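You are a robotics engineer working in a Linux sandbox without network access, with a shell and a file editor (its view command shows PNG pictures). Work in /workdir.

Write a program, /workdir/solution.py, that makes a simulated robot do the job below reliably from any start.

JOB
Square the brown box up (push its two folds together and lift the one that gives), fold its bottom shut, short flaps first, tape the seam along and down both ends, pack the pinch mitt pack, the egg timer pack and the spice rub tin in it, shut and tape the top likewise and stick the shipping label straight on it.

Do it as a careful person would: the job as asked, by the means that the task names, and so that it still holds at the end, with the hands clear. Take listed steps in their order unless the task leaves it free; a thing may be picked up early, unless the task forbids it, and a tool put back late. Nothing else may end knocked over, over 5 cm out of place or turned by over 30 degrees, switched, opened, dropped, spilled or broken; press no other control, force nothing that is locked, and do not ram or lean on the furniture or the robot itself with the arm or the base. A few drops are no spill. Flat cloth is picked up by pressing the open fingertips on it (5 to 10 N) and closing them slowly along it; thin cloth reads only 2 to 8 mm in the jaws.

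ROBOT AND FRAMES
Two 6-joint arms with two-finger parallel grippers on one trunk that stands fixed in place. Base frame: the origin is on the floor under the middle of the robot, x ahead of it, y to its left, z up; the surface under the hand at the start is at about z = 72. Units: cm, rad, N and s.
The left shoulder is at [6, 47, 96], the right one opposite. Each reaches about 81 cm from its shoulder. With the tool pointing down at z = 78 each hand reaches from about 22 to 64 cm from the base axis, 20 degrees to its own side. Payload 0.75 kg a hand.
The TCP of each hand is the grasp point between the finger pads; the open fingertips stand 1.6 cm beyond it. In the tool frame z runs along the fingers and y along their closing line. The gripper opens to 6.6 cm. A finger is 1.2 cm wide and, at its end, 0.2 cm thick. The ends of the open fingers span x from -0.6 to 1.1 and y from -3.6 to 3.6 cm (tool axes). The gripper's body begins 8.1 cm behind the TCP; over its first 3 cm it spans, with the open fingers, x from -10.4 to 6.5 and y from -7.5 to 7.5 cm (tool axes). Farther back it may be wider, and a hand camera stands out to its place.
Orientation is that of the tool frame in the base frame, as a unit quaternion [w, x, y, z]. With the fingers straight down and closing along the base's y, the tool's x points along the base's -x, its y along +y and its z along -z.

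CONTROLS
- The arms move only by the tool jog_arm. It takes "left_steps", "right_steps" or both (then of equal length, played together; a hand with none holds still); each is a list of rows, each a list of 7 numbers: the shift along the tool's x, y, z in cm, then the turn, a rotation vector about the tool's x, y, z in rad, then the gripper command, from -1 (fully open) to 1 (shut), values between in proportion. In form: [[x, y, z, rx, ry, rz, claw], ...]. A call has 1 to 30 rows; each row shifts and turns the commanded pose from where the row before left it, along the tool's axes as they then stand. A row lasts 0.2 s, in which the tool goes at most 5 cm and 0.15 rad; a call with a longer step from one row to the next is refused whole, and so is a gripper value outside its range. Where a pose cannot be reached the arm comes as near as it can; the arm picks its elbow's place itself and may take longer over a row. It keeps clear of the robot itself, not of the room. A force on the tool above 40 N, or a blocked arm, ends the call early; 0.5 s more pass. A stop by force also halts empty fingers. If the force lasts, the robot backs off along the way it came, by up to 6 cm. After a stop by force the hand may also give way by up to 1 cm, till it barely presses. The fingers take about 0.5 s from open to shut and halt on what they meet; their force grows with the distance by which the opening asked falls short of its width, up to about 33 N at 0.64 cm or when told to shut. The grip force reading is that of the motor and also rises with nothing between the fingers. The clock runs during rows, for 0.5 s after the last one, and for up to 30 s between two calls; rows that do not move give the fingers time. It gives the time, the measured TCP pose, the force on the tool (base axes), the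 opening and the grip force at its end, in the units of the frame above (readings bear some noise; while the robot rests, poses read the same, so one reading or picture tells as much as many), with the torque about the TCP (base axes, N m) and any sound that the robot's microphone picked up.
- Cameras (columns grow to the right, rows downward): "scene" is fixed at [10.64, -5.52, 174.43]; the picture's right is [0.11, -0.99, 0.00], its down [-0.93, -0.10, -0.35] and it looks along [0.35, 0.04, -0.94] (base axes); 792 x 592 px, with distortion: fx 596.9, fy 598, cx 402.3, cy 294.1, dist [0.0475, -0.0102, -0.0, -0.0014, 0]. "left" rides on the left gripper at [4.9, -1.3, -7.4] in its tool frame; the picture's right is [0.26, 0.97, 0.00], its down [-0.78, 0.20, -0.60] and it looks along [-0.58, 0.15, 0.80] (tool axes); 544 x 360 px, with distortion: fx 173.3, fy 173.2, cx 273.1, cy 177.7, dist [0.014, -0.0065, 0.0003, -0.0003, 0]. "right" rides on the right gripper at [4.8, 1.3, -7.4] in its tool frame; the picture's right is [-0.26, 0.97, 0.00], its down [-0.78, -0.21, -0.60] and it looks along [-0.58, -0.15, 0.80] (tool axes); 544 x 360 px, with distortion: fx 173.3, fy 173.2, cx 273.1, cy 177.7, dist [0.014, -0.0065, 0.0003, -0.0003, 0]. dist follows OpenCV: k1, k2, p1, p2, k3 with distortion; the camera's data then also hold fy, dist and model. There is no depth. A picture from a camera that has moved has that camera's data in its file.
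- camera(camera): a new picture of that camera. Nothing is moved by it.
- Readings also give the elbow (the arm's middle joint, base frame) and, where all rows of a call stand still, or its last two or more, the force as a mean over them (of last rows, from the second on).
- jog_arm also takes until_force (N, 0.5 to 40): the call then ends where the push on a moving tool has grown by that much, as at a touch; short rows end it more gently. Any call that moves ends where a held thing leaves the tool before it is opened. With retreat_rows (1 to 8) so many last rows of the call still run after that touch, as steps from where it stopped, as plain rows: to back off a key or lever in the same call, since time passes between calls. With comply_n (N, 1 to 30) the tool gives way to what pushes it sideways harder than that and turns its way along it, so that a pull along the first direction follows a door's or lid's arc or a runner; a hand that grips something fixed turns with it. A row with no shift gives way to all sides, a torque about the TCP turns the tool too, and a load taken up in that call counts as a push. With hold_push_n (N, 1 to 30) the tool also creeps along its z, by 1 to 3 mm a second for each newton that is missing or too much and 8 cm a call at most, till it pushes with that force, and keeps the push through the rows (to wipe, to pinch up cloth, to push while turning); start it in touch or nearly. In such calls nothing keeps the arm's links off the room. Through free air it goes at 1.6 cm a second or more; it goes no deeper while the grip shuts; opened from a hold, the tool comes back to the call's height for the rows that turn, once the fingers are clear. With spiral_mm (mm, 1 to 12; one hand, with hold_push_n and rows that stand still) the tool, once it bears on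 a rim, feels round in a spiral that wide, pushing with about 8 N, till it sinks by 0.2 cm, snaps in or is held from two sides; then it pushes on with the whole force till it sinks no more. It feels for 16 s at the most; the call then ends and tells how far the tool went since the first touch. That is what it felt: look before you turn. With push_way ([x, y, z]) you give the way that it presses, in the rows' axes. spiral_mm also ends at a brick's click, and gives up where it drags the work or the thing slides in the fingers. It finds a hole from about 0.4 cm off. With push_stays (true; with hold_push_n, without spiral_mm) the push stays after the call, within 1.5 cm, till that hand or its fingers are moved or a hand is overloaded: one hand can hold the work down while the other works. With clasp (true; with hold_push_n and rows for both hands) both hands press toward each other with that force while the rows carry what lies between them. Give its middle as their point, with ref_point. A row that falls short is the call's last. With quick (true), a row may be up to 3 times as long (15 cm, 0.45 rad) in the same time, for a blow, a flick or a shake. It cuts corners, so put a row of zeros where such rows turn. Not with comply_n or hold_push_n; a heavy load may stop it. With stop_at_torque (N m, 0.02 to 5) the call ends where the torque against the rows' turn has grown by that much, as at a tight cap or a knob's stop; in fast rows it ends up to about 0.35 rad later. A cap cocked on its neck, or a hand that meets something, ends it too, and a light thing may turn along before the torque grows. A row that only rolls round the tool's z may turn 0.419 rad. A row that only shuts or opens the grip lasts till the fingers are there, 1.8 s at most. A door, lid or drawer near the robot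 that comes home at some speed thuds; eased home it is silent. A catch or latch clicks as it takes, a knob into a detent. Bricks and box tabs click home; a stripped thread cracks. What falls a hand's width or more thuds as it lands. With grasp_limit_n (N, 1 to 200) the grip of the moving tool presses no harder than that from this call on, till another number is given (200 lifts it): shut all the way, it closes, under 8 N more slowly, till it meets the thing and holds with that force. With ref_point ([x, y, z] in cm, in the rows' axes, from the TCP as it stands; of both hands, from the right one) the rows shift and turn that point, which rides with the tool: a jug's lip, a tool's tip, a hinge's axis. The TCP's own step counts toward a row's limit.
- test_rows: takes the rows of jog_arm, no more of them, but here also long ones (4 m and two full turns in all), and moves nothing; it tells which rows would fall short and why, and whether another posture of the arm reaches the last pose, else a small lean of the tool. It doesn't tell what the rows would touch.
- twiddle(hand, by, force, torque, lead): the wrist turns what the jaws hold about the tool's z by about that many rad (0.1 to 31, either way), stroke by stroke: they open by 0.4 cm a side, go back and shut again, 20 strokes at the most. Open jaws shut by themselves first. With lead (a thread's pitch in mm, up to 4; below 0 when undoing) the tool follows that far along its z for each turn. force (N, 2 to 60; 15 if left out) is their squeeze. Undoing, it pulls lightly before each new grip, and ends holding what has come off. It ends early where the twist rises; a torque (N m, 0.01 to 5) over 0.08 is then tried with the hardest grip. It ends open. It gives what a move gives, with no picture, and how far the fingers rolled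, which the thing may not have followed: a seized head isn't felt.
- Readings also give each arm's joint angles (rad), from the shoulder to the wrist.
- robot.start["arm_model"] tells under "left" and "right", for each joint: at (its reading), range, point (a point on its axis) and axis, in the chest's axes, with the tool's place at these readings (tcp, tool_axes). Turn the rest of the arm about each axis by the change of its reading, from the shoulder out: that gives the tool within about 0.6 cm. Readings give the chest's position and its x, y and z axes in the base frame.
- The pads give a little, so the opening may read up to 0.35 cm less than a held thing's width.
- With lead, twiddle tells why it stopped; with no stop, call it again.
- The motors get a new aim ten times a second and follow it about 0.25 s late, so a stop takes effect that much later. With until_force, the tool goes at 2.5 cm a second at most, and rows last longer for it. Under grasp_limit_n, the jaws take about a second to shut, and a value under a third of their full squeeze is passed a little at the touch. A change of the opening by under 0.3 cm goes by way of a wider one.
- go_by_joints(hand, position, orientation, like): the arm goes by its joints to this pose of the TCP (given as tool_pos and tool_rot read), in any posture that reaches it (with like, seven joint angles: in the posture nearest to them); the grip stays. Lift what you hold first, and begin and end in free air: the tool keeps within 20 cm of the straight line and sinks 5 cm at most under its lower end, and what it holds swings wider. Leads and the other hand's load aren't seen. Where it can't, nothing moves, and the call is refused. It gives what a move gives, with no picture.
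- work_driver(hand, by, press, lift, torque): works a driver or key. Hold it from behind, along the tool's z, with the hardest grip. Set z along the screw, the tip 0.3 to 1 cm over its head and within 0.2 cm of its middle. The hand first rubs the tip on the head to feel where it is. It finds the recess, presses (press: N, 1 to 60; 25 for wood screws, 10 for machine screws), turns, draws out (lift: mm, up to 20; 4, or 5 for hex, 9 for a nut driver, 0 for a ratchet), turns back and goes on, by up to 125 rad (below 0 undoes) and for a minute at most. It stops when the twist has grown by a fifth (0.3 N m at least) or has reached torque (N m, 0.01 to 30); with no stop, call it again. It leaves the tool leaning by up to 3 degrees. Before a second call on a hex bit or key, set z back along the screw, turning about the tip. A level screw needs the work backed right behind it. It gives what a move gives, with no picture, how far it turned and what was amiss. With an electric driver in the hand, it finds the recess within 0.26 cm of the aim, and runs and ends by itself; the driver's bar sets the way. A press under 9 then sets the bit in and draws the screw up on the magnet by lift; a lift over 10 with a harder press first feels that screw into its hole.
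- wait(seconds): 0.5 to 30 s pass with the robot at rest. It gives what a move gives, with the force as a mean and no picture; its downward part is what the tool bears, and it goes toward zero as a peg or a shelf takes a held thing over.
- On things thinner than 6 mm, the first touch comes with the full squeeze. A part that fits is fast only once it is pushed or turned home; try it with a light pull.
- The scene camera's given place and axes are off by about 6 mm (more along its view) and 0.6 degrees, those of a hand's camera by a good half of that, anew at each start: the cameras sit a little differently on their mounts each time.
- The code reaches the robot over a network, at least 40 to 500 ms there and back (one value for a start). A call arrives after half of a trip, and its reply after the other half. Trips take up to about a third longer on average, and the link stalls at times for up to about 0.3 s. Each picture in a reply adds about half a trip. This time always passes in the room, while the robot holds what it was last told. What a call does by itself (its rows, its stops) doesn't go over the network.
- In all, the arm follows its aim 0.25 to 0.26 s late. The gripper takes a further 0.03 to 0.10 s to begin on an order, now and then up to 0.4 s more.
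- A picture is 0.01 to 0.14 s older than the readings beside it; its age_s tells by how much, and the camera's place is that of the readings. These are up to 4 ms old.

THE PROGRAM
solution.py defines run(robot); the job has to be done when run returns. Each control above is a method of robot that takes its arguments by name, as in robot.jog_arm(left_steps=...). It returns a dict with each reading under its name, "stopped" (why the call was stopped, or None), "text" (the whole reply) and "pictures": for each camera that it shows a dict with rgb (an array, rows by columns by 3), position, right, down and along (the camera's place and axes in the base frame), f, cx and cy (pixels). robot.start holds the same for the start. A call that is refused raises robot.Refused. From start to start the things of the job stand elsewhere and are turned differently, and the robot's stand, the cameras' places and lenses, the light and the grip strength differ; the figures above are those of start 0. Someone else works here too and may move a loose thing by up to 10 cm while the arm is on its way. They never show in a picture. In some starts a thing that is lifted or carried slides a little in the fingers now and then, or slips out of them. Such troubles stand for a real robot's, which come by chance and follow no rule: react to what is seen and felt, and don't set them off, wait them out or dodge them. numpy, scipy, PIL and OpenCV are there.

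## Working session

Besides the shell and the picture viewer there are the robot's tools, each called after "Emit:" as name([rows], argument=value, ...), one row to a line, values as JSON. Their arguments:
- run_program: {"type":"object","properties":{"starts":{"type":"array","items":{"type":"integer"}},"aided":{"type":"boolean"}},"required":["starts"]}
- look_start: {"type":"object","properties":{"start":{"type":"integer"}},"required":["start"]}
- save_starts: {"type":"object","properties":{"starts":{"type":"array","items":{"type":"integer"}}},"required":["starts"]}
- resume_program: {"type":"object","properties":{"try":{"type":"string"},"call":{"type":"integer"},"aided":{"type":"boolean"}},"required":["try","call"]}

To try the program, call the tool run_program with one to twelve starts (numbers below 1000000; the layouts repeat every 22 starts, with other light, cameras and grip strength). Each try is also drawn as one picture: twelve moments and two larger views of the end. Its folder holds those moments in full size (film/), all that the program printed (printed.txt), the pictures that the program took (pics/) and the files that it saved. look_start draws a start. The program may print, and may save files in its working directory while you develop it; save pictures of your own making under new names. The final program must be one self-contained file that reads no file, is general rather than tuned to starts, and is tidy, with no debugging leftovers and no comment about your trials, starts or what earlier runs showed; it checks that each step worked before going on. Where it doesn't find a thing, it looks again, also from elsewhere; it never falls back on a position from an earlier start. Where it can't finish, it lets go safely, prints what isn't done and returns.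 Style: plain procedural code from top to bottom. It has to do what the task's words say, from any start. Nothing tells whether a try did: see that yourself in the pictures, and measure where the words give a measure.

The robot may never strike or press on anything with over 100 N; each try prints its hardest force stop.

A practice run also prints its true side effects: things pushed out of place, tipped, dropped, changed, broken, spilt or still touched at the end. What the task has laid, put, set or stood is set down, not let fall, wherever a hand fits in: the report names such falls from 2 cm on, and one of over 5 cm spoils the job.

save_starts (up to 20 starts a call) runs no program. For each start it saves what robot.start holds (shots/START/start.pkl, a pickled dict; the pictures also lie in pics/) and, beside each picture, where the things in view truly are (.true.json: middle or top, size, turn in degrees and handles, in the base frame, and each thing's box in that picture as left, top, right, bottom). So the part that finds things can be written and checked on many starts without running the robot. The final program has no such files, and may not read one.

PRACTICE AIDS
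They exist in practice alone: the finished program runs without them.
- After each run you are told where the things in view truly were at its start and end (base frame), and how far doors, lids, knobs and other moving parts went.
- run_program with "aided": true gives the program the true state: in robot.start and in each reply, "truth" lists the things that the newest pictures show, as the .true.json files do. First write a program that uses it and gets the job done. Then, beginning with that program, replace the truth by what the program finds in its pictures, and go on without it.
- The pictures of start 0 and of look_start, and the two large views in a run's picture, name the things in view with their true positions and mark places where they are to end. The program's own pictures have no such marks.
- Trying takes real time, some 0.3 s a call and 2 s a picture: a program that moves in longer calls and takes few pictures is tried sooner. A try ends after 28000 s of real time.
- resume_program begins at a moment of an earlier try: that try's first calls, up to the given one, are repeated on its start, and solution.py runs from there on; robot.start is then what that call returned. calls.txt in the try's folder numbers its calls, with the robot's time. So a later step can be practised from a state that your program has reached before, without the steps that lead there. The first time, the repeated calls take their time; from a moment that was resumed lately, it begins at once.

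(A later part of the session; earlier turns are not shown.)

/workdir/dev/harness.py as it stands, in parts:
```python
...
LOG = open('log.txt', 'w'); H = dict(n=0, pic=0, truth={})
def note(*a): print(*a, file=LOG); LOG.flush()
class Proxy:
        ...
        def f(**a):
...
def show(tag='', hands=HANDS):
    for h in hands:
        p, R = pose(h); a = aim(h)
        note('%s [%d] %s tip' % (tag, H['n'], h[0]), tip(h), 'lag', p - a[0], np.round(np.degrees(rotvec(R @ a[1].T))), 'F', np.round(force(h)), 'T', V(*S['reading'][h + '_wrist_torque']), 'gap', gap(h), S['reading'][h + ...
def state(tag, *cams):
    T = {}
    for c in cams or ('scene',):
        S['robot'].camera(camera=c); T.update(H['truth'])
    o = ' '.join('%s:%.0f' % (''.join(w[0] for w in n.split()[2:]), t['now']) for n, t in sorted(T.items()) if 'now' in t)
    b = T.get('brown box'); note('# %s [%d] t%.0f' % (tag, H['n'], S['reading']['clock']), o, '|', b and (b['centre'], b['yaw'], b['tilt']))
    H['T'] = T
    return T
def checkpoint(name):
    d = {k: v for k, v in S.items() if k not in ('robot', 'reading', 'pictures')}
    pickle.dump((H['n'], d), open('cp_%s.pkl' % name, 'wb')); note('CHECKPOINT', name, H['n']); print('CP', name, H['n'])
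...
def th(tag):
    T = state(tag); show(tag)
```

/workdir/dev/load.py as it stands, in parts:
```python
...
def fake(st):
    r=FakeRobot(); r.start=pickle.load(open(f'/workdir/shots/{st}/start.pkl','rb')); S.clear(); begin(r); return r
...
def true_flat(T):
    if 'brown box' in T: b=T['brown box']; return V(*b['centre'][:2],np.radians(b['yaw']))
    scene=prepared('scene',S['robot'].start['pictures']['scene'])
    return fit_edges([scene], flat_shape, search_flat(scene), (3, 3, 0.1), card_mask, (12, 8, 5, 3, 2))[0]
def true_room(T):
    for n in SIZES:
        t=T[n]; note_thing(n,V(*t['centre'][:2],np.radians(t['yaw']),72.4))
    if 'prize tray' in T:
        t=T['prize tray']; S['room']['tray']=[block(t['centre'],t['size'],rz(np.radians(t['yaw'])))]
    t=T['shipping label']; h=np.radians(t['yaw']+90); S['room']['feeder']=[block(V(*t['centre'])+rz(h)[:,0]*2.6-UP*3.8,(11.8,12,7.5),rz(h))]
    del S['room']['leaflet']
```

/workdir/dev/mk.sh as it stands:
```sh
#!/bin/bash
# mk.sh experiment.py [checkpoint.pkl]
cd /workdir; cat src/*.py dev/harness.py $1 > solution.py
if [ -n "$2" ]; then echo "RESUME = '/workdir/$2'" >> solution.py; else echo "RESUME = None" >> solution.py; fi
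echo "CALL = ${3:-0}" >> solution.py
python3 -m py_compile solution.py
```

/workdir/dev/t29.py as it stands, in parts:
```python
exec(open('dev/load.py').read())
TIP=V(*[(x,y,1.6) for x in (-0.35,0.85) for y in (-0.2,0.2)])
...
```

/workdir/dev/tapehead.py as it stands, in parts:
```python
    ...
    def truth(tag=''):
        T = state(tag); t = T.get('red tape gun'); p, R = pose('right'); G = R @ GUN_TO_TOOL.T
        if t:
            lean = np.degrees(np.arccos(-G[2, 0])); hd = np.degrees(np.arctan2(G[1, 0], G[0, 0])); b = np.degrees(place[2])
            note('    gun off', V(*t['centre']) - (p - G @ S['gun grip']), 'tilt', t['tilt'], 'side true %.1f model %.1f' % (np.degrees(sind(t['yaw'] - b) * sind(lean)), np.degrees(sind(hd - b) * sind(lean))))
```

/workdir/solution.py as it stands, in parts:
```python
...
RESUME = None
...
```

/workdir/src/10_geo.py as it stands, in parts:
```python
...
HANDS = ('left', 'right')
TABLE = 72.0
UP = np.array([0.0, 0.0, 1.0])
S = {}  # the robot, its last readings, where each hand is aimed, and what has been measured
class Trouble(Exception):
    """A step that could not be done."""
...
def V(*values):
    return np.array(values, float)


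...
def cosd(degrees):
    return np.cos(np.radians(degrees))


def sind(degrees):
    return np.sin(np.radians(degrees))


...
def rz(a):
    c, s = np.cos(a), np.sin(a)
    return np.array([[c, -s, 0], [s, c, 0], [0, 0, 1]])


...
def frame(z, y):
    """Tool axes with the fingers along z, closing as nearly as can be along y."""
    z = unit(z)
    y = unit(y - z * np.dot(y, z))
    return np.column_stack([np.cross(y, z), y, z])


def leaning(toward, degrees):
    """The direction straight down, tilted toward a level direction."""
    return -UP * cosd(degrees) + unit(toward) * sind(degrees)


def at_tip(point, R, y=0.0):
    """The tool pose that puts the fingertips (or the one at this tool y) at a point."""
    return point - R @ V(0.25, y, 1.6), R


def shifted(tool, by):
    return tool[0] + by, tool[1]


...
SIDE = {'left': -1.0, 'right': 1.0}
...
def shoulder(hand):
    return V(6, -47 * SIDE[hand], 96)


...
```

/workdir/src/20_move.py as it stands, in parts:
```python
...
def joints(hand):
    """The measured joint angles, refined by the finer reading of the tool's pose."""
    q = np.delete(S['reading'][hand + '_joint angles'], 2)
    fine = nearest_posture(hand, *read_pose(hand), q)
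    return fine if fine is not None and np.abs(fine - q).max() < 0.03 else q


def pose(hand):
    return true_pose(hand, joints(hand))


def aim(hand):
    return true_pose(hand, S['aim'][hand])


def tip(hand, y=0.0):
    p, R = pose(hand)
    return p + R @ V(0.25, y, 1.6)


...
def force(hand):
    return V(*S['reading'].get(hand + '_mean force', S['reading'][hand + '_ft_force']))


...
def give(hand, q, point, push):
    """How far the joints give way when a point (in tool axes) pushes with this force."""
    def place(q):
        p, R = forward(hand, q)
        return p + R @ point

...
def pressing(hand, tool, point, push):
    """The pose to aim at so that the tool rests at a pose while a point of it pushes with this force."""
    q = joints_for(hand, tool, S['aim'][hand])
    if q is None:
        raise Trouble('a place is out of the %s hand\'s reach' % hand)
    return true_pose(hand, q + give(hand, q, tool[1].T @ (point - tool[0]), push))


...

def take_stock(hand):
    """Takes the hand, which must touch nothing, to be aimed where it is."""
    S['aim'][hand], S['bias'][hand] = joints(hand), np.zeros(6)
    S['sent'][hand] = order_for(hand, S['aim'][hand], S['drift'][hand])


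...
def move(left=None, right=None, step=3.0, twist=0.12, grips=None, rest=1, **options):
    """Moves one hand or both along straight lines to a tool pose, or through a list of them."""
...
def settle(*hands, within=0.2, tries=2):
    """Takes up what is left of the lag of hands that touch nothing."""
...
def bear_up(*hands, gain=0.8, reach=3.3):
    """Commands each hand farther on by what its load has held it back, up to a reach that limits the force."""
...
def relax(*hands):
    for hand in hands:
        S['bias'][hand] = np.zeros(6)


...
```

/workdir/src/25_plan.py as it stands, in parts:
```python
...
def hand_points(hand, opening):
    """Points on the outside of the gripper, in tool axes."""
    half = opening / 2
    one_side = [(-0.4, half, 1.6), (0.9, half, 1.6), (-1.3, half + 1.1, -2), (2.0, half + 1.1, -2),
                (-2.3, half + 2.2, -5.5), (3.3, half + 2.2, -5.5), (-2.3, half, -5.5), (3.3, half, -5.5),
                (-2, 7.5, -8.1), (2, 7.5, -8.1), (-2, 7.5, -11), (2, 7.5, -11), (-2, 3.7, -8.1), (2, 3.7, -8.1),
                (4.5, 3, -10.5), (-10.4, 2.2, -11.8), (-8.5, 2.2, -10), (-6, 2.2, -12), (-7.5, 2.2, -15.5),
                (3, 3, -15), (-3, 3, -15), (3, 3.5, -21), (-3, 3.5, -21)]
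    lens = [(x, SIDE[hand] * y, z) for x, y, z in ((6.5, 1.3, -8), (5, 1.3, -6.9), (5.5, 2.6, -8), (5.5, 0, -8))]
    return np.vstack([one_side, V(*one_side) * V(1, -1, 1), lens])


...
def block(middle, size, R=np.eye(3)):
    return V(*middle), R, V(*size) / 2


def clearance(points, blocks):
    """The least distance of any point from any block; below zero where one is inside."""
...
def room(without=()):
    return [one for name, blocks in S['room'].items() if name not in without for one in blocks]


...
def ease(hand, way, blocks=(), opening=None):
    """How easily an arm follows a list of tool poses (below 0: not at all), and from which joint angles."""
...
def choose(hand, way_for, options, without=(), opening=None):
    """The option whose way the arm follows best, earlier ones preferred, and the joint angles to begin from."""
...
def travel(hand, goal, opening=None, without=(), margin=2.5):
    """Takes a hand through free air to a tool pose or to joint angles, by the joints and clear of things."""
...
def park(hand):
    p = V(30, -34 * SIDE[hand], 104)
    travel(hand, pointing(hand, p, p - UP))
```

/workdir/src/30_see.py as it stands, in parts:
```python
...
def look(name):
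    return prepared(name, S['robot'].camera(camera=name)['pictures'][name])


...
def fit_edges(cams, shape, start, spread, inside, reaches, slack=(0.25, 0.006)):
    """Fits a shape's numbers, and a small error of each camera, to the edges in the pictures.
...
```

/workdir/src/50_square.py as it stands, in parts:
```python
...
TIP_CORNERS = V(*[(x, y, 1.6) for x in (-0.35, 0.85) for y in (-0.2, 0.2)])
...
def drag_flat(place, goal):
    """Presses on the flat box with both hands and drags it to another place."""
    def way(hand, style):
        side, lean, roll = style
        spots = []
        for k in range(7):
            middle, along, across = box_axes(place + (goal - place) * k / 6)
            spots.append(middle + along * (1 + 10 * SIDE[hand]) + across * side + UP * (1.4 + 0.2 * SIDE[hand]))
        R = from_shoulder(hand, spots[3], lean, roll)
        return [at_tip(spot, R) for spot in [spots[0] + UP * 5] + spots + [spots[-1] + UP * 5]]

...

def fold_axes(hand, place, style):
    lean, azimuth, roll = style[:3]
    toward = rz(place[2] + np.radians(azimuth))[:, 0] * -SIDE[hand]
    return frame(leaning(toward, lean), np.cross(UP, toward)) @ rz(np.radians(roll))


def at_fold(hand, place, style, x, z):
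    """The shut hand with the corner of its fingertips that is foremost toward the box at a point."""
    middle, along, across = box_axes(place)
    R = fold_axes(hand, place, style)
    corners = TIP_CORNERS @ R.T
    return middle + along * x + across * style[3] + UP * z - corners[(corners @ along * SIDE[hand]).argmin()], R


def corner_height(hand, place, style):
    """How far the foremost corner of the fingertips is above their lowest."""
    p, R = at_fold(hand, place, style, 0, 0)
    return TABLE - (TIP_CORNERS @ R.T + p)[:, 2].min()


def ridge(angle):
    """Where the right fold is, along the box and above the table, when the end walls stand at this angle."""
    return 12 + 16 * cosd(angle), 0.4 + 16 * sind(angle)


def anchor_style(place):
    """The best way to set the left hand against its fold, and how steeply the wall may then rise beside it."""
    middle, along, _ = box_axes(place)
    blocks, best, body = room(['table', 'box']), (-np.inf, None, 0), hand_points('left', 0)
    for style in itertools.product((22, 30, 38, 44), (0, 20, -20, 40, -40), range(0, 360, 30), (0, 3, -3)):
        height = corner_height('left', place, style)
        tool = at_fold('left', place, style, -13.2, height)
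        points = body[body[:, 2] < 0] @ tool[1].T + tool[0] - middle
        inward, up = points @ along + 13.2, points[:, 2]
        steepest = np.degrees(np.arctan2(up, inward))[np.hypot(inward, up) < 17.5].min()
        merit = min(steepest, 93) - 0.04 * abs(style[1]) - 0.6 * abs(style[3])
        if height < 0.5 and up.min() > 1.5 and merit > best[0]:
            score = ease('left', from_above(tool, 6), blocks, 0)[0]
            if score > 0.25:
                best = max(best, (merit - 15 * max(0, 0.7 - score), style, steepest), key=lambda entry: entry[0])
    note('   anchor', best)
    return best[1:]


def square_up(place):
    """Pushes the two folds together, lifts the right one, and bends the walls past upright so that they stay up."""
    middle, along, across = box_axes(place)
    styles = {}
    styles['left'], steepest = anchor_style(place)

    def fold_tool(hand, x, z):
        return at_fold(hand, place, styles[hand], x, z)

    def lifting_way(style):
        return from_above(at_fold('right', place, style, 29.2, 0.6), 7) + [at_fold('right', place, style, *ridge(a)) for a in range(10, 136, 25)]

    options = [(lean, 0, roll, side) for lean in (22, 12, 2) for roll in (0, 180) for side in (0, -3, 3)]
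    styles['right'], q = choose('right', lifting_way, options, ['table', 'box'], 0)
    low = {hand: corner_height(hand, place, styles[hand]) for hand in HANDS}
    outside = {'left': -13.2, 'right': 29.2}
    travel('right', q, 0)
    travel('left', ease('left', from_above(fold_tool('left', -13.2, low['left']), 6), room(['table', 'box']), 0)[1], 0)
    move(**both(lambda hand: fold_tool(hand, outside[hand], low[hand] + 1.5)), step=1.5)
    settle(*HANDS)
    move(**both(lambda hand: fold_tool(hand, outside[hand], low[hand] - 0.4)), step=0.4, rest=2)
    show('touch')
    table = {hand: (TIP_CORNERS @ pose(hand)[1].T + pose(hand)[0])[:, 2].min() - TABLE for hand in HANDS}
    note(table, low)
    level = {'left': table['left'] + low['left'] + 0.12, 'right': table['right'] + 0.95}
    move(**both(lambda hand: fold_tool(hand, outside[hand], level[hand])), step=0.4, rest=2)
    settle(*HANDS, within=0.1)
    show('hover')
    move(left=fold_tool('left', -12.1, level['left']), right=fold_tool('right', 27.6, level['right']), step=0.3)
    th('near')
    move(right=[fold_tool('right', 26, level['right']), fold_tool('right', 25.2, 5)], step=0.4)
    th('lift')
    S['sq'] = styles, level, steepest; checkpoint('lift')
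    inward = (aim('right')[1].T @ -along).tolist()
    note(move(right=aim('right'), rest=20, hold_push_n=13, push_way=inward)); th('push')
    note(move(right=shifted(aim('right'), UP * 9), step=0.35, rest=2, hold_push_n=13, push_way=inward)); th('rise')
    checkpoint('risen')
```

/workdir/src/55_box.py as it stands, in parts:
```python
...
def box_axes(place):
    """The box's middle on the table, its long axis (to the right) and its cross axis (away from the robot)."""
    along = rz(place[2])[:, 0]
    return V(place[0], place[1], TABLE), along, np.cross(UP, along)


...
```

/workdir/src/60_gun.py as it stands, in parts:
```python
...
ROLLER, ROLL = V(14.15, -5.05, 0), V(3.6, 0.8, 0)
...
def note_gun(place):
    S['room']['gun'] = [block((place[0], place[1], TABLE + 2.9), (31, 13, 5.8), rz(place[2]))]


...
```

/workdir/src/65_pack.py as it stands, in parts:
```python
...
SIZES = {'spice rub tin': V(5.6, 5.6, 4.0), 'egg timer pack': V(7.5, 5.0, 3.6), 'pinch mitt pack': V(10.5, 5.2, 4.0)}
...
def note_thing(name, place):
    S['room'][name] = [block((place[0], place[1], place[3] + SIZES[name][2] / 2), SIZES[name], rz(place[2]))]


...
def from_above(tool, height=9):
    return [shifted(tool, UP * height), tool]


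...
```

```bash
cd /workdir
python3 - <<'E'
s=open('src/60_gun.py').read()
s=s.replace("""    S['room']['gun'] = [block((place[0], place[1], TABLE + 2.9), (31, 13, 5.8), rz(place[2]))]""",
"""    G, middle = rz(place[2]), V(place[0], place[1], TABLE + 2.9)
    S['room']['gun'] = [block(middle + G @ ROLL, (11, 4.6, 5.8), G @ rz(angle)) for angle in np.radians((0, 45, 90, 135))]
    S['room']['gun'] += [block(middle + G @ V(-8.5, -1.7, -0.7), (13.6, 2.4, 4.4), G), block(middle + G @ V(11, -3, 0), (9, 6.6, 5.8), G)]""")
open('src/60_gun.py','w').write(s)
s=open('src/25_plan.py').read()
s=s.replace("""    one_side = [(-0.4, half, 1.6), (0.9, half, 1.6), (-1.3, half + 1.1, -2), (2.0, half + 1.1, -2),
                (-2.3, half + 2.2, -5.5), (3.3, half + 2.2, -5.5), (-2.3, half, -5.5), (3.3, half, -5.5),
                (-2, 7.5,""","""    one_side = [(x + (x_base - x) * t, half + thick * t, 1.6 - 7.1 * t) for t in (0, 0.25, 0.5, 0.75, 1)
                for x, x_base in ((-0.35, -2.3), (0.85, 3.3)) for thick in (0, 2.2)]
    one_side += [(-2, 7.5,""")
open('src/25_plan.py','w').write(s)
s=open('src/50_square.py').read()
i=s.index('def anchor_style'); j=s.index('def square_up')
s=s[:i]+'''def fold_style(hand, place):
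    """The best way to set a hand against its fold, and how steeply a wall may rise beside it."""
    middle, along, _ = box_axes(place)
    x, blocks, best = 8 + 20.8 * SIDE[hand], room(['table', 'box']), (-np.inf, None, 0)
    body = hand_points(hand, 0)
    body = body[(body[:, 2] < 0) & (body[:, 2] > (-30 if hand == 'left' else -6))]
    leans = (22, 30, 38, 44) if hand == 'left' else (22, 30, 17)
    for style in itertools.product(leans, (0, 20, -20, 40, -40), range(0, 360, 30), (0, 3, -3)):
        height = corner_height(hand, place, style)
        tool = at_fold(hand, place, style, x, height)
        points = body @ tool[1].T + tool[0] - middle
        inward, up = (x - points @ along) * SIDE[hand], points[:, 2]
        steepest = np.degrees(np.arctan2(up - height, inward))[np.hypot(inward, up) < 17.5].min()
        merit = min(steepest - 93, 0) - 0.04 * abs(style[1]) - 0.6 * abs(style[3])
        if height < (0.5 if hand == 'left' else 0.7) and up.min() > 1 and merit > best[0]:
            way = from_above(tool, 6)
            if hand == 'right':
                way += [at_fold(hand, place, style, *ridge(angle)) for angle in range(10, 136, 25)]
            score = ease(hand, way, blocks, 0)[0]
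            if score > 0.15:
                best = max(best, (merit - 15 * max(0, 0.7 - score), style, steepest), key=lambda entry: entry[0])
    note('   fold style', hand, best)
    return best[1:]


def flat_points(place, angles=(2,)):
    """Points round the box as it lies on its side with its end walls at these angles."""
    points = []
    for angle in angles:
        x, z = ridge(angle)
        corners = V((-12.3, 0.4), (12, 0.4), (x, z), (x - 24, z), (-12.3, 0.4))
        points += [(u, v, w) for a, b in zip(corners, corners[1:]) for u, w in np.linspace(a, b, 6, endpoint=False)
                   for v in (-13.2, -6.6, 0, 6.6, 13.2)]
    return V(*points) @ rz(place[2]).T + V(place[0], place[1], TABLE)


def flat_berth(place):
    """The nearest place where the flat box has room to open and both hands have room at its folds."""
    around, things = room(['table', 'box']), [one for name in SIZES for one in S['room'][name]]
    least = min(0.5, clearance(flat_points(place), around))

    def merit(goal):
        middle, along, across = box_axes(goal)
        left = middle - along * 12 + UP * 0.5
        margins = [(66 - np.linalg.norm((left - shoulder('left'))[:2])) / 4, (22 - abs(np.degrees(goal[2]) + 87)) / 10,
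                   clearance(left[None], S['room']['tray']) / 3, clearance(left[None], things) / 8,
                   clearance((middle + along * 28 - across * 2 + UP)[None], S['room']['gun']) / 6.5]
        if min(margins) > 0:
            margins.append(clearance(flat_points(goal, (2, 60, 100, 135)), around) / 1.5)
        return min(1, *margins) - 0.008 * np.linalg.norm((goal - place) * V(1, 1, 20))

    goals = [V(x, y, np.radians(heading)) for x in range(34, 45, 2) for y in range(-26, -3) for heading in (-96, -90, -84, -78)]
    for goal in sorted(goals, key=merit, reverse=True):
        if merit(goal) < merit(place) + 0.15:
            return place
        if min(clearance(flat_points(place + (goal - place) * k / 5), around) for k in range(1, 5)) > least - 0.4:
            note('   berth', goal, np.degrees(goal[2]), merit(goal), merit(place))
            return goal
    return place


'''+s[j:]
s=s.replace("styles['left'], steepest = anchor_style(place)","styles['right'] = fold_style('right', place)[0]\n    styles['left'], steepest = fold_style('left', place)")
i=s.index("    def lifting_way"); j=s.index("    low = {hand")
s=s[:i]+s[j:]
s=s.replace("""    outside = {'left': -13.2, 'right': 29.2}
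    travel('right', q, 0)
    travel('left', ease('left', from_above(fold_tool('left', -13.2, low['left']), 6), room(['table', 'box']), 0)[1], 0)
""","""    outside = {hand: 8 + 20.8 * SIDE[hand] for hand in HANDS}
    for hand in HANDS:
        travel(hand, ease(hand, from_above(fold_tool(hand, outside[hand], low[hand]), 6), room(['table', 'box']), 0)[1], 0)
""")
s=s.replace("low[hand] - 0.4)","low[hand] - 0.7)")
open('src/50_square.py','w').write(s)
s=open('dev/load.py').read()
s=s[:s.index('def true_room')]+'''def true_room(T):
    for n in SIZES:
        t=T[n]; note_thing(n,V(*t['centre'][:2],np.radians(t['yaw']),72.4))
    if 'prize tray' in T:
        t=T['prize tray']; S['room']['tray']=[block(t['centre'],t['size'],rz(np.radians(t['yaw'])))]
    t=T['shipping label']; h=np.radians(t['yaw']+90); S['room']['feeder']=[block(V(*t['centre'])+rz(h)[:,0]*2.6-UP*3.8,(11.8,12,7.5),rz(h))]
    if 'red tape gun' in T: t = T['red tape gun']; note_gun(V(*t['centre'][:2], np.radians(t['yaw'])))
    t=T.get('box leaflet')
    if t: S['room']['leaflet']=[block(t['centre'],t['size'],rz(np.radians(t['yaw'])))]
    else: del S['room']['leaflet']
def RUN(st): return sorted(glob.glob(f'/workdir/runs/*_start{st}/truth.pk'))[-1][:-9]
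def TR(st): return pickle.load(open(RUN(st)+'/truth.pk','rb'))
HAVE=sorted({int(f.split('start')[1].split('/')[0]) for f in glob.glob('/workdir/runs/*/truth.pk')})
'''
open('dev/load.py','w').write(s)
E
cat > dev/t30.py <<'E'
exec(open('dev/load.py').read())
for st in HAVE:
    fake(st); T=TR(st); true_room(T); f=true_flat(T); t=time.time()
    out=[]
    def note(*a): out.append(a)
    g=flat_berth(f); t1=time.time()-t
    for h in HANDS: fold_style(h,g)
    l=T.get('box leaflet')
    print(st,'(%.0f,%.0f,%.0f)->(%.0f,%.0f,%.0f)'%(*f[:2],np.degrees(f[2]),*g[:2],np.degrees(g[2])),'m %.2f %.2f'%out[0][3:5] if len(out)>2 else '',[(round(o[2][0]),o[2][1],round(o[2][2])) if o[2][1] else None for o in out[-2:]],'t %.1f %.1f'%(t1,time.time()-t), l and l['centre'][0]-9.6)
E
python3 dev/t30.py
```

```text
0 (42,-10,-104)->(40,-10,-96) m 0.90 -0.00 [(-2, (38, 0, 270, 0), 91), (0, (22, 0, 90, 0), 96)] t 0.3 0.8 None
1 (39,-10,-76)->(39,-10,-76)  [(-3, (44, 40, 270, 0), 92), (-2, (17, 0, 90, 0), 91)] t 0.4 2.9 None
2 (42,-13,-94)->(42,-13,-94)  [(-2, (44, 0, 270, 3), 97), (-3, (30, -20, 0, -3), 99)] t 0.4 1.9 63.1
4 (37,-9,-95)->(36,-9,-90) m 0.98 0.61 [(-3, (44, 20, 270, 0), 95), (0, (22, 0, 0, 0), 97)] t 0.4 0.7 65.4
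5 (40,-8,-87)->(38,-6,-90) m 0.98 0.47 [(-3, (44, 20, 90, -3), 94), (-2, (22, 0, 0, -3), 97)] t 0.3 1.1 None
6 (41,-8,-90)->(40,-8,-90) m 0.99 0.82 [(0, (44, 0, 90, 0), 97), (-2, (30, -40, 30, 0), 93)] t 0.3 1.1 65.7
7 (42,-9,-81)->(36,-7,-90) m 0.94 -0.12 [(-1, (44, 20, 90, 0), 94), (0, (22, 0, 0, 0), 97)] t 0.3 0.6 65.7
8 (44,-9,-87)->(38,-10,-90) m 0.92 0.71 [(-5, (44, 20, 270, -3), 95), (0, (22, 0, 90, 0), 96)] t 0.3 0.7 59.199999999999996
9 (39,-17,-82)->(38,-17,-90) m 0.98 0.65 [(-5, (30, 20, 240, 0), 89), (0, (22, 0, 0, 0), 97)] t 0.3 0.6 None
10 (31,-16,-64)->(36,-16,-90) m 0.92 -0.10 [(-3, (44, -20, 270, 0), 94), (-2, (22, 0, 0, -3), 97)] t 0.3 1.2 58.1
13 (44,-12,-112)->(44,-12,-96) m 0.96 -0.30 [(-5, (30, 20, 240, 0), 89), (0, (22, 0, 0, 0), 97)] t 0.4 0.7 64.5
20 (28,-31,-68)->(34,-21,-90) m 0.68 -0.75 [(-12, (22, 0, 150, 3), 86), (0, (22, 0, 180, 0), 93)] t 0.2 0.7 None
21 (45,-21,-115)->(38,-18,-90) m 0.91 -1.46 [(-5, (30, -20, 120, 0), 89), (-1, (22, -20, 330, 0), 93)] t 0.3 0.7 68.5
```

```bash
cd /workdir && python3 - <<'E'
s=open('src/50_square.py').read()
i=s.index("    S['sq'] = styles")
s=s[:i]+'''    inward = (aim('right')[1].T @ -along).tolist()
    note(move(right=aim('right'), rest=15, hold_push_n=13, push_way=inward)); th('push')
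    note(move(right=shifted(aim('right'), UP * 9), step=0.35, rest=2, hold_push_n=13, push_way=inward)); th('rise')
    note(move(right=aim('right'), rest=15, hold_push_n=7, push_way=inward)); th('ease')
    take_stock('right', -along * 7)
    shift = (tip('left') - fold_tool('left', -12, 0)[0] - aim('left')[1] @ V(0.25, 0, 1.6)) @ along
    note('shift', shift)

    def bend(angles, press):
        for angle in angles:
            x, z = ridge(angle)
            note(move(right=fold_tool('right', x + shift, z + table['right'] - press / 6), step=0.5) or '', end='')
            bear_up('right')

    bend(np.linspace(68, steepest - 3, 4), 5); th('upright')
    bend([steepest - 3], 16)
    move(left=[shifted(aim('left'), -along * 1 + UP * 2), shifted(aim('left'), -along * 3 + UP * 9), shifted(aim('left'), -along * 14 + UP * 16)], step=2); th('left off')
    bend(np.arange(steepest + 2, 108, 5), 14); th('105')
    bend((112, 119, 126, 132), 6); th('132')
    S['robot'].wait(seconds=8)
    relax('right')
    move(right=[fold_tool('right', ridge(a)[0] + shift, ridge(a)[1] + up) for a, up in ((120, 0.3), (105, 0.8), (92, 2), (88, 7))], step=1)
    take_stock('right'); th('done')
'''
open('src/50_square.py','w').write(s)
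s=open('src/20_move.py').read()
s=s.replace('''def take_stock(hand):
    """Takes the hand, which must touch nothing, to be aimed where it is."""
    S['aim'][hand], S['bias'][hand] = joints(hand), np.zeros(6)
''','''def take_stock(hand, push=np.zeros(3)):
    """Takes the hand to be aimed where it is, while its fingertips push with this force."""
    S['aim'][hand], S['bias'][hand] = joints(hand), give(hand, joints(hand), V(0, 0, 1.6), push)
''')
open('src/20_move.py','w').write(s)
s=open('dev/harness.py').read()
s=s.replace("def note(*a): print(*a, file=LOG); LOG.flush()","def note(*a, **k): print(*a, file=LOG, **k); LOG.flush()")
s=s.replace("""note_gun(V(*t['centre'][:2], np.radians(t['yaw'])))
""","""note_gun(V(*t['centre'][:2], np.radians(t['yaw'])))
    t = T.get('box leaflet')
    if t: S['room']['leaflet'] = [block(t['centre'], t['size'], rz(np.radians(t['yaw'])))]
""")
open('dev/harness.py','w').write(s)
E
cat > dev/e42.py <<'E'
def experiment():
    true_room(pickle.load(open(RESUME.replace('cp_survey.pkl', 'truth.pk'), 'rb')))
    flat = S['flat']; goal = flat_berth(flat)
    if goal is not flat:
        drag_flat(flat, goal); park('right'); T = state('dragged')
        cams = [look('scene'), look('left')]; flat = fit_edges(cams, flat_shape, goal, (3, 3, 0.1), card_mask, (12, 8, 5, 3, 2), (0.1, 0.002))[0]; note(flat, np.degrees(flat[2]))
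    S['flat'] = flat; checkpoint('flat')
    square_up(flat); checkpoint('squared')
E
dev/mk.sh dev/e42.py runs/074_start7/cp_survey.pkl
```

```text
(no output)
```

Emit:
resume_program(try="074_start7", call=32, aided=true)

```text
start 7: the program ran to its end; ended at 162 s after 51 calls; force stops 1, the hardest at 40 N; side effects: parcel right bottom is still touched; picture: runs/075_start7/film.png
truly, at the start (base frame, cm): brown box middle [42.1, -8.7, 72.2], turned -81.0 degrees; pinch mitt pack middle [48.2, 16.0, 74.4], turned 35.0 degrees; brown box inside top [37.7, -9.4, 80.3], turned -81.0 degrees; egg timer pack middle [42.6, 23.0, 74.2], turned 38.0 degrees; spice rub tin middle [36.9, 30.2, 74.4], turned 38.0 degrees; shipping label middle [66.0, 17.4, 79.5], turned -78.0 degrees; brown box left bottom flap middle [32.8, -6.1, 72.8], turned to 0.0 degrees (shut 90.0, open 0.0); brown box front bottom flap middle [33.1, -10.2, 72.2], turned to 0.0 degrees (shut 90.0, open 0.0); brown box left wall middle [41.4, -4.7, 72.8], turned to 2.0 degrees (shut 90.0, open 0.0); brown box back bottom flap middle [35.6, -25.9, 73.1], turned to 0.0 degrees (shut 90.0, open 0.0); brown box back wall middle [44.7, -24.5, 73.1], turned to 178.0 degrees (shut 90.0, open 0.0); brown box left top flap middle [50.1, -3.3, 72.8], turned to 0.0 degrees (shut 90.0, open 0.0); brown box front top flap middle [51.1, -7.2, 72.2], turned to 0.0 degrees (shut 90.0, open 0.0); prize tray middle [42.6, 23.0, 72.4], turned 38.0 degrees; brown box back top flap middle [53.7, -23.0, 73.1], turned to 0.0 degrees (shut 90.0, open 0.0); red tape gun middle [42.7, -43.7, 74.9], turned 15.0 degrees
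truly, at the end (base frame, cm): brown box middle [36.9, 4.5, 72.2], turned -117.0 degrees; pinch mitt pack middle [50.7, 21.1, 74.4], turned 47.0 degrees; brown box inside top [32.9, 6.4, 80.4], turned -117.0 degrees; egg timer pack middle [43.8, 26.9, 74.2], turned 50.0 degrees; spice rub tin middle [36.7, 32.8, 74.4], turned 50.0 degrees; shipping label middle [66.0, 17.4, 79.5], turned -78.0 degrees; brown box left bottom flap middle [32.9, 15.9, 79.7], turned to 0.0 degrees (shut 90.0, open 0.0); brown box left wall middle [40.7, 11.9, 79.7], turned to 62.1 degrees (shut 90.0, open 0.0); brown box back top flap middle [41.7, -6.4, 86.7], turned to 0.0 degrees (shut 90.0, open 0.0); brown box right top flap middle [37.6, -13.7, 79.3], turned to -0.0 degrees (shut 90.0, open 0.0); brown box back bottom flap middle [25.4, 1.8, 86.7], turned to 0.1 degrees (shut 90.0, open 0.0); brown box back wall middle [33.5, -2.3, 86.7], turned to 117.9 degrees (shut 90.0, open 0.0); brown box right wall middle [29.7, -9.8, 79.3], turned to 62.1 degrees (shut 90.0, open 0.0); brown box front bottom flap middle [28.8, 8.6, 72.3], turned to 1.0 degrees (shut 90.0, open 0.0); prize tray middle [43.8, 26.9, 72.4], turned 51.0 degrees; brown box left top flap middle [48.5, 8.0, 79.7], turned to 0.0 degrees (shut 90.0, open 0.0)
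truly, parts that move: brown box left bottom flap turns from 90 (shut) to 0 (open) degrees: 0 at the start, 0 to 0 on the way, 0 at the end; brown box front bottom flap turns from 90 (shut) to 0 (open) degrees: 0 at the start, 0 to 1 on the way, 1 at the end; brown box left wall turns from 90 (shut) to 0 (open) degrees: 2 at the start, 2 to 99.5 on the way, 62.1 at the end; brown box back bottom flap turns from 90 (shut) to 0 (open) degrees: 0 at the start, 0 to 0.1 on the way, 0.1 at the end; brown box back wall turns from 90 (shut) to 0 (open) degrees: 178 at the start, 80.5 to 178 on the way, 117.9 at the end; brown box left top flap turns from 90 (shut) to 0 (open) degrees: 0 at the start, 0 to 0.1 on the way, 0 at the end; brown box front top flap turns from 90 (shut) to 0 (open) degrees: 0 at the start, 0 to 0.2 on the way, 0.1 at the end; brown box back top flap turns from 90 (shut) to 0 (open) degrees: 0 at the start, 0 to 0 on the way, 0 at the end
CP flat 44
CP squared 83
```

```bash
cd /workdir && dev/LS | sed -E 's/ gap.*//'
```

```text
runs/075_start7
 berth [36. -7. -1.57] -90.0 0.9419961940555659 0.0024913380928737183
 choose left ((0.9997838263142056), (0, 12, 0))
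 choose right ((0.994951223331366), (0, 12, 0))
pressed [38] l tip [41.12 0.59 73.21] lag [ 0.4 -0.26 0.92] [-1. -1. 0.] F [ 2. -1. 12.]
pressed [38] r tip [ 44.2 -19.52 73.43] lag [0.46 0.04 0.41] [ 0. -0. -0.] F [3. 1. 8.]
None
dragged [39] l tip [35.66 2.07 73.17] lag [0.84 0.06 0.95] [-1. -1. 0.] F [ 11. -13. -2.]
dragged [39] r tip [ 35.98 -18.02 73.44] lag [ 0.87 -0.13 0.42] [ 0. -0. -1.] F [ 9. 6. -3.]
# dragged [42] t80 bw:178 lw:2 | ([36.6, -7.4, 72.2], -83.0, 0)
[37. -6.97 -1.46] -83.39379262704799
CHECKPOINT flat 44
 fold style right (-2.5999999999999996, (30, -20, 30, -3), (96.76516165558188))
 fold style left (-1.7999999999999998, (44, 0, 90, -3), (97.0357107105348))
touch [52] l tip [33.26 5.48 72.3 ] lag [ 0.13 -0.12 0.84] [-1. -0. -0.] F [-12. 18. 25.]
touch [52] r tip [ 37.34 -36.62 72.3 ] lag [ 0.24 -0.21 0.69] [ 0. -1. -0.] F [-14. -7. 28.]
{'left': (0.15189004603378464), 'right': np.float64(-0.01112612160598303)} {'left': np.float64(0.27786334818360103), 'right': np.float64(0.6196152422706689)}
hover [54] l tip [33.18 5.65 72.49] lag [0.05 0.04 0.08] [-0. -0. 0.] F [ 6. -6. -11.]
hover [54] r tip [ 37.09 -36.35 72.67] lag [0.01 0.07 0.04] [ 0. 0. -0.] F [3. 0. 3.]
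# near [56] t102 bw:178 lw:2 | ([36.6, -7.2, 72.2], -83.0, 0)
near [56] l tip [33.29 5.16 72.34] lag [ 0.08 0.23 -0.07] [ 0. -0. 0.] F [-6. 9. 6.]
near [56] r tip [ 37.03 -35.4 72.65] lag [ 0.08 -0.18 0.02] [ 0. 0. -0.] F [ 5. -2. 1.]
# lift [58] t107 bw:178 lw:2 | ([37.0, -6.7, 73.4], -84.0, 6)
lift [58] l tip [34.01 5.6 72.32] lag [ 0.78 0.67 -0.09] [ 0. -0. 1.] F [-4. 11. 9.]
lift [58] r tip [ 37.47 -34.66 76.55] lag [ 0.76 -1.8 -0.14] [-1. -0. -3.] F [ 7. -10. -8.]
None
# push [60] t111 bw:178 lw:2 | ([37.3, -6.5, 73.4], -84.0, 6)
push [60] l tip [34.51 5.93 72.31] lag [ 1.27 0.99 -0.1 ] [ 0. -0. 2.] F [-3. 13. 9.]
push [60] r tip [ 37.59 -34.38 76.6 ] lag [ 0.87 -1.51 -0.08] [-1. -0. -4.] F [ 9. -15. -5.]
None
# rise [62] t118 bw:120 lw:60 | ([37.0, -6.8, 72.2], -84.0, 0)
rise [62] l tip [34.32 5.73 72.33] lag [ 1.08 0.79 -0.08] [ 0. -0. 1.] F [-1. 10. 7.]
rise [62] r tip [ 36.35 -27. 85.98] lag [-0.35 5.84 0.28] [ 0. -0. -1.] F [-1. -8. 0.]
None
# ease [64] t122 bw:118 lw:62 | ([37.0, -6.8, 72.2], -84.0, 0)
ease [64] l tip [34.33 5.73 72.33] lag [ 1.09 0.79 -0.08] [ 0. -0. 1.] F [-2. 10. 8.]
ease [64] r tip [ 36.38 -26.63 86.19] lag [-0.33 6.2 0.5 ] [ 0. -1. -1.] F [ -3. -10. 6.]
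shift -0.7731865364874368
# upright [69] t130 bw:86 lw:94 | ([37.2, -6.9, 72.3], -83.0, 1)
upright [69] l tip [34.34 5.75 72.32] lag [ 1.1 0.82 -0.09] [ 0. -1. 1.] F [-2. 13. 7.]
upright [69] r tip [ 35.96 -18.32 88.26] lag [ 0.96 -0.49 1.04] [ 0. -2. -0.] F [-14. -22. 29.]
 call 70 ['stopped in row 2 (right hand): the force on the tool passed its limit at 40 N (the readings are from after the stop); the commanded pose is now the measured one']
stopped in row 2 (right hand): the force on the tool passed its limit at 40 N (the readings are from after the stop); the commanded pose is now the measured one# left off [72] t135 bw:86 lw:94 | ([37.
left off [72] l tip [32.04 19.77 88.63] lag [0.41 0.93 0.21] [ 0. -1. 1.] F [ 6. -5. -6.]
left off [72] r tip [ 36.06 -18.25 88.26] lag [-0. -0.03 0.01] [-0. 0. 0.] F [1. 1. 1.]
# 105 [75] t140 bw:92 lw:88 | ([33.2, -2.6, 73.0], -104.0, 4)
105 [75] l tip [31.95 19.8 88.59] lag [0.33 0.96 0.18] [ 0. -1. 1.] F [ 2. -3. -5.]
105 [75] r tip [ 34.5 -15.36 85.05] lag [-0.1 -0.25 -0.21] [-0. 0. -0.] F [-6. -6. 2.]
# 132 [80] t148 bw:93 lw:87 | ([35.6, 5.0, 72.2], -117.0, 1)
132 [80] l tip [32.07 19.97 88.65] lag [0.43 1.13 0.24] [ 0. -1. 1.] F [ 2. -1. -4.]
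132 [80] r tip [33.65 -8.71 82.73] lag [-0.17 -0.38 -0.23] [-0. 1. -0.] F [ -7. -10. 4.]
# done [83] t162 bw:118 lw:62 | ([36.9, 4.5, 72.2], -117.0, 0)
done [83] l tip [32.08 19.98 88.71] lag [0.44 1.14 0.3 ] [ 0. -1. 1.] F [ 2. -2. -2.]
done [83] r tip [ 35.09 -19.64 94.81] lag [0. 0. 0.] [0. 0. 0.] F [-0. 1. -8.]
CHECKPOINT squared 83
```

```bash
cd /workdir
python3 - <<'E'
s=open('src/50_square.py').read()
s=s.replace("along * (1 + 10 * SIDE[hand]) + across * side + UP * (1.4 + 0.2 * SIDE[hand])","along * (4.5 + 14.5 * SIDE[hand]) + across * side + UP * (1.35 + 0.2 * SIDE[hand])")
i=s.index('def fold_axes'); j=s.index('def flat_points')
s=s[:i]+'''def ridge(angle):
    """Where the right fold is, along the box and above the table, when the end walls stand at this angle."""
    return 12 + 16 * cosd(angle), 0.4 + 16 * sind(angle)


def hook(place, style, x, z):
    """The right hand, 5 cm open, with its outer fingertip at a point and the other one above the box."""
    lean, side, offset = style
    middle, along, across = box_axes(place)
    return at_tip(middle + along * x + across * offset + UP * z, frame(leaning(-along, lean), along * side), 2.5 * side)


def anchor(place, style, x, z):
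    """The shut left hand with its foremost corner so far along the box and its lowest one so high."""
    lean, azimuth, roll, offset = style
    middle, along, across = box_axes(place)
    toward = rz(place[2] + np.radians(azimuth))[:, 0]
    R = frame(leaning(toward, lean), np.cross(UP, toward)) @ rz(np.radians(roll))
    corners = TIP_CORNERS @ R.T
    foremost = corners[(corners @ along).argmax()]
    return middle + along * x + across * offset + UP * z - V(*foremost[:2], corners[:, 2].min()), R


def anchor_style(place):
    """The best way to set the left hand against its fold, and how steeply the wall may rise beside it."""
    middle, along, _ = box_axes(place)
    blocks, best, body = room(['table', 'box']), (-np.inf, None, 0), hand_points('left', 0)
    for style in itertools.product((22, 30, 38, 44), (0, 20, -20, 40, -40), range(0, 360, 30), (0, 3, -3)):
        p, R = anchor(place, style, -12.9, 0)
        corners, points = (np.split(np.vstack([TIP_CORNERS, body[body[:, 2] < 0]]) @ R.T + p - middle, [4]))
        inward, up = points @ along + 12.9, points[:, 2]
        steepest = np.degrees(np.arctan2(up, inward))[np.hypot(inward, up) < 17.5].min()
        merit = min(steepest - 95, 0) - 0.04 * abs(style[1]) - 0.6 * abs(style[3])
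        if corners[(corners @ along).argmax(), 2] < 0.5 and up.min() > 1 and merit > best[0]:
            score = ease('left', from_above((p, R), 6), blocks, 0)[0]
            if score > 0.15:
                best = max(best, (merit - 15 * max(0, 0.7 - score), style, steepest), key=lambda entry: entry[0])
    note('   anchor', best)
    if best[1] is None:
        raise Trouble('the left hand cannot get at the fold of the box')
    return best[1:]


'''+s[j:]
s=s.replace("S['room']['gun']) / 6.5]","S['room']['gun']) / 5]")
i=s.index('def square_up')
s=s[:i]+'''def square_up(place):
    """Pushes the two folds together, lifts the right one, and bends the walls past upright so that they stay up."""
    along = box_axes(place)[1]
    stance, steepest = anchor_style(place)

    def lifting_way(style):
        return from_above(hook(place, style, 28.8, 0), 7) + [hook(place, style, *ridge(angle)) for angle in range(10, 136, 25)]

    styles = [(lean, side, offset) for offset in (0, -3, 3) for lean in (13, 9) for side in (-1, 1)]
    style, q = choose('right', lifting_way, styles, ['table', 'box'], 5)

    def folds(out, left, right):
        return dict(left=anchor(place, stance, -12 - out, left), right=hook(place, style, 28 + out, right))

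    travel('right', q, 5)
    travel('left', ease('left', from_above(folds(0.9, 0, 0)['left'], 6), room(['table', 'box']), 0)[1], 0)
    move(**folds(0.9, 1.5, 1.8), step=1.5)
    settle(*HANDS)
    move(**folds(0.9, -0.5, -0.5), step=0.4, rest=2)
    show('touch')
    floor = [pose(hand)[0][2] - tool[0][2] for hand, tool in folds(0.9, 0, 0).items()]
    note(floor)
    move(**folds(0.9, floor[0] + 0.12, floor[1] + 0.9), step=0.4, rest=2)
    settle(*HANDS, within=0.1)
    move(**folds(-0.2, floor[0] + 0.12, floor[1] + 0.9), step=0.3)
    th('near')
    move(right=[hook(place, style, 26, floor[1] + 0.9), hook(place, style, 25.2, 5)], step=0.4)
    th('lift')
    inward = (aim('right')[1].T @ -along).tolist()
    note(move(right=aim('right'), rest=10, hold_push_n=13, push_way=inward)); th('push')
    note(move(right=shifted(aim('right'), UP * 9), step=0.35, rest=2, hold_push_n=13, push_way=inward)); th('rise')
    note(move(right=aim('right'), rest=15, hold_push_n=7, push_way=inward)); th('ease')
    take_stock('right', -along * 8)
    shift = (pose('left')[0] - folds(0, 0, 0)['left'][0]) @ along
    note('shift', shift)
    S['sq'] = stance, steepest, style, floor, shift; checkpoint('popped')
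    square_rest(place)


def square_rest(place):
    along = box_axes(place)[1]
    stance, steepest, style, floor, shift = S['sq']

    def bend(angles, newtons):
        for angle in angles:
            x, z = ridge(angle)
            tool = hook(place, style, x + shift, z + floor[1])
            note(move(right=pressing('right', tool, tool[0], -UP * newtons), step=0.5) or '', end='')
            bear_up('right', gain=0.6, reach=2.6)

    upright = steepest - 5
    bend(np.linspace(68, upright, 4), 3); th('upright')
    bend([upright], 11); show('pressed', ['right'])
    move(left=[shifted(aim('left'), along * x + UP * z) for x, z in ((-1, 1), (-3, 9), (-14, 16))], step=2); th('left off')
    bend(np.arange(upright + 5, 108, 5), 11); th('105')
    bend((112, 119, 126, 132), 6); th('132')
    S['robot'].wait(seconds=8)
    relax('right')
    move(right=[hook(place, style, ridge(a)[0] + shift, ridge(a)[1] + up) for a, up in ((120, 0.3), (105, 0.8), (90, 2), (84, 7))], step=1)
    take_stock('right'); th('done')
'''
open('src/50_square.py','w').write(s)
E
cat > dev/e43.py <<'E'
def experiment():
    square_up(S['flat']); checkpoint('squared')
E
dev/mk.sh dev/e43.py runs/075_start7/cp_flat.pkl
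```

```text
(no output)
```

Emit:
resume_program(try="075_start7", call=44, aided=true)

```text
start 7: the program ran to its end; ended at 160 s after 40 calls; force stops 0; side effects: none; picture: runs/076_start7/film.png
truly, at the start (base frame, cm): brown box middle [42.1, -8.7, 72.2], turned -81.0 degrees; pinch mitt pack middle [48.2, 16.0, 74.4], turned 35.0 degrees; brown box inside top [37.7, -9.4, 80.3], turned -81.0 degrees; egg timer pack middle [42.6, 23.0, 74.2], turned 38.0 degrees; spice rub tin middle [36.9, 30.2, 74.4], turned 38.0 degrees; shipping label middle [66.0, 17.4, 79.5], turned -78.0 degrees; brown box left bottom flap middle [32.8, -6.1, 72.8], turned to 0.0 degrees (shut 90.0, open 0.0); brown box front bottom flap middle [33.1, -10.2, 72.2], turned to 0.0 degrees (shut 90.0, open 0.0); brown box left wall middle [41.4, -4.7, 72.8], turned to 2.0 degrees (shut 90.0, open 0.0); brown box back bottom flap middle [35.6, -25.9, 73.1], turned to 0.0 degrees (shut 90.0, open 0.0); brown box back wall middle [44.7, -24.5, 73.1], turned to 178.0 degrees (shut 90.0, open 0.0); brown box left top flap middle [50.1, -3.3, 72.8], turned to 0.0 degrees (shut 90.0, open 0.0); brown box front top flap middle [51.1, -7.2, 72.2], turned to 0.0 degrees (shut 90.0, open 0.0); prize tray middle [42.6, 23.0, 72.4], turned 38.0 degrees; brown box back top flap middle [53.7, -23.0, 73.1], turned to 0.0 degrees (shut 90.0, open 0.0); red tape gun middle [42.7, -43.7, 74.9], turned 15.0 degrees
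truly, at the end (base frame, cm): brown box middle [37.7, -9.5, 72.2], turned -84.0 degrees; pinch mitt pack middle [48.2, 16.0, 74.4], turned 35.0 degrees; brown box inside top [33.3, -10.0, 80.3], turned -84.0 degrees; egg timer pack middle [42.6, 23.0, 74.2], turned 38.0 degrees; spice rub tin middle [36.9, 30.2, 74.4], turned 38.0 degrees; shipping label middle [66.0, 17.4, 79.5], turned -78.0 degrees; brown box back wall middle [37.6, -8.4, 88.5], turned to 86.4 degrees (shut 90.0, open 0.0); brown box back bottom flap middle [28.5, -9.4, 88.5], turned to 0.0 degrees (shut 90.0, open 0.0); brown box right wall middle [39.0, -21.1, 80.4], turned to 93.6 degrees (shut 90.0, open 0.0); brown box right bottom flap middle [30.3, -22.0, 80.3], turned to 0.1 degrees (shut 90.0, open 0.0); brown box back top flap middle [46.7, -7.5, 88.5], turned to 0.0 degrees (shut 90.0, open 0.0); brown box left wall middle [36.4, 3.2, 80.3], turned to 93.6 degrees (shut 90.0, open 0.0); brown box left bottom flap middle [27.7, 2.2, 80.3], turned to 0.0 degrees (shut 90.0, open 0.0); brown box right top flap middle [47.7, -20.1, 80.3], turned to 0.0 degrees (shut 90.0, open 0.0); prize tray middle [42.6, 23.0, 72.4], turned 38.0 degrees; brown box left top flap middle [45.1, 4.1, 80.3], turned to 0.0 degrees (shut 90.0, open 0.0)
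truly, parts that move: brown box left bottom flap turns from 90 (shut) to 0 (open) degrees: 0 at the start, 0 to 0 on the way, 0 at the end; brown box front bottom flap turns from 90 (shut) to 0 (open) degrees: 0 at the start, 0 to 2.5 on the way, 1.2 at the end; brown box left wall turns from 90 (shut) to 0 (open) degrees: 2 at the start, 2 to 135 on the way, 93.6 at the end; brown box back bottom flap turns from 90 (shut) to 0 (open) degrees: 0 at the start, 0 to 0 on the way, 0 at the end; brown box back wall turns from 90 (shut) to 0 (open) degrees: 178 at the start, 45 to 178 on the way, 86.4 at the end; brown box left top flap turns from 90 (shut) to 0 (open) degrees: 0 at the start, 0 to 0 on the way, 0 at the end; brown box front top flap turns from 90 (shut) to 0 (open) degrees: 0 at the start, 0 to 0.5 on the way, 0.4 at the end; brown box back top flap turns from 90 (shut) to 0 (open) degrees: 0 at the start, 0 to 0 on the way, 0 at the end
CP popped 64
CP squared 84
```

```bash
cd /workdir && dev/LS | sed -E 's/ gap.*//' | grep -v "^[a-z0-9 ]*\[[0-9]*\] l tip"
```

```text
runs/076_start7
 anchor (-1.7999999999999998, (44, 0, 90, -3), (96.87864843666408))
 choose right ((0.6639675158937315), (9, -1, -3))
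touch [52] r tip [ 37.26 -33.62 72.45] lag [ 0.21 -0.05 0.56] [0. 0. 1.] F [-14. -7. 26.]
[(0.15626030337489283), np.float64(0.05707818233011608)]
# near [56] t100 bw:178 lw:2 | ([36.6, -7.4, 72.3], -82.0, 0)
near [56] r tip [ 36.91 -32.81 73.25] lag [-0.02 -0.33 -0.1 ] [-0. 0. -0.] F [-4. -4. 5.]
# lift [58] t105 bw:174 lw:6 | ([37.2, -7.1, 73.2], -82.0, 3)
lift [58] r tip [ 37.3 -32.14 77.15] lag [ 0.67 -2.23 -0.24] [-1. 0. -2.] F [ 1. -14. -8.]
None
# push [60] t108 bw:162 lw:18 | ([37.3, -7.1, 72.3], -82.0, 1)
push [60] r tip [ 37.52 -31.66 77.36] lag [ 0.88 -1.74 -0.03] [-1. -0. -2.] F [ -1. -16. -4.]
None
# rise [62] t115 bw:116 lw:64 | ([37.3, -7.1, 72.4], -82.0, 1)
rise [62] r tip [ 36.42 -23.91 86.91] lag [-0.22 5.99 0.52] [-1. -0. -1.] F [-4. -9. 3.]
None
# ease [64] t120 bw:114 lw:66 | ([37.3, -7.1, 72.4], -82.0, 1)
ease [64] r tip [ 36.46 -23.4 87.18] lag [-0.2 6.5 0.79] [-0. -1. -1.] F [ -7. -12. 9.]
shift -0.15440816949737013
CHECKPOINT popped 64
# upright [69] t128 bw:86 lw:94 | ([37.3, -7.2, 72.5], -82.0, 1)
upright [69] r tip [ 35.32 -16.09 88.71] lag [0.37 0.11 0.13] [ 0. -0. -0.] F [ -8. -15. 20.]
pressed [70] r tip [ 35.31 -16.1 88.7 ] lag [0.57 0.34 0.83] [ 1. -1. -0.] F [-2. -9. 31.]
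# left off [72] t133 bw:84 lw:96 | ([37.3, -7.2, 72.3], -81.0, 2)
left off [72] r tip [ 34.55 -15.24 88.72] lag [-0.19 1.19 0.86] [ 2. -1. 1.] F [-2. -5. 27.]
# 105 [76] t138 bw:69 lw:111 | ([37.3, -7.3, 72.3], -81.0, 1)
105 [76] r tip [ 34.17 -11.34 87.73] lag [-0.11 1.02 0.65] [ 2. -1. 1.] F [-4. -2. 19.]
# 132 [81] t146 bw:45 lw:135 | ([37.9, -8.7, 72.2], -84.0, 0)
132 [81] r tip [34.51 -6.82 84.13] lag [ 0.81 -0.56 0.07] [-0. -0. -1.] F [ -7. -16. 20.]
# done [84] t160 bw:86 lw:94 | ([37.7, -9.5, 72.2], -84.0, 0)
done [84] r tip [ 35.69 -18.76 94.28] lag [0. 0. 0.] [0. 0. 0.] F [ 0. 0. -7.]
CHECKPOINT squared 84
```

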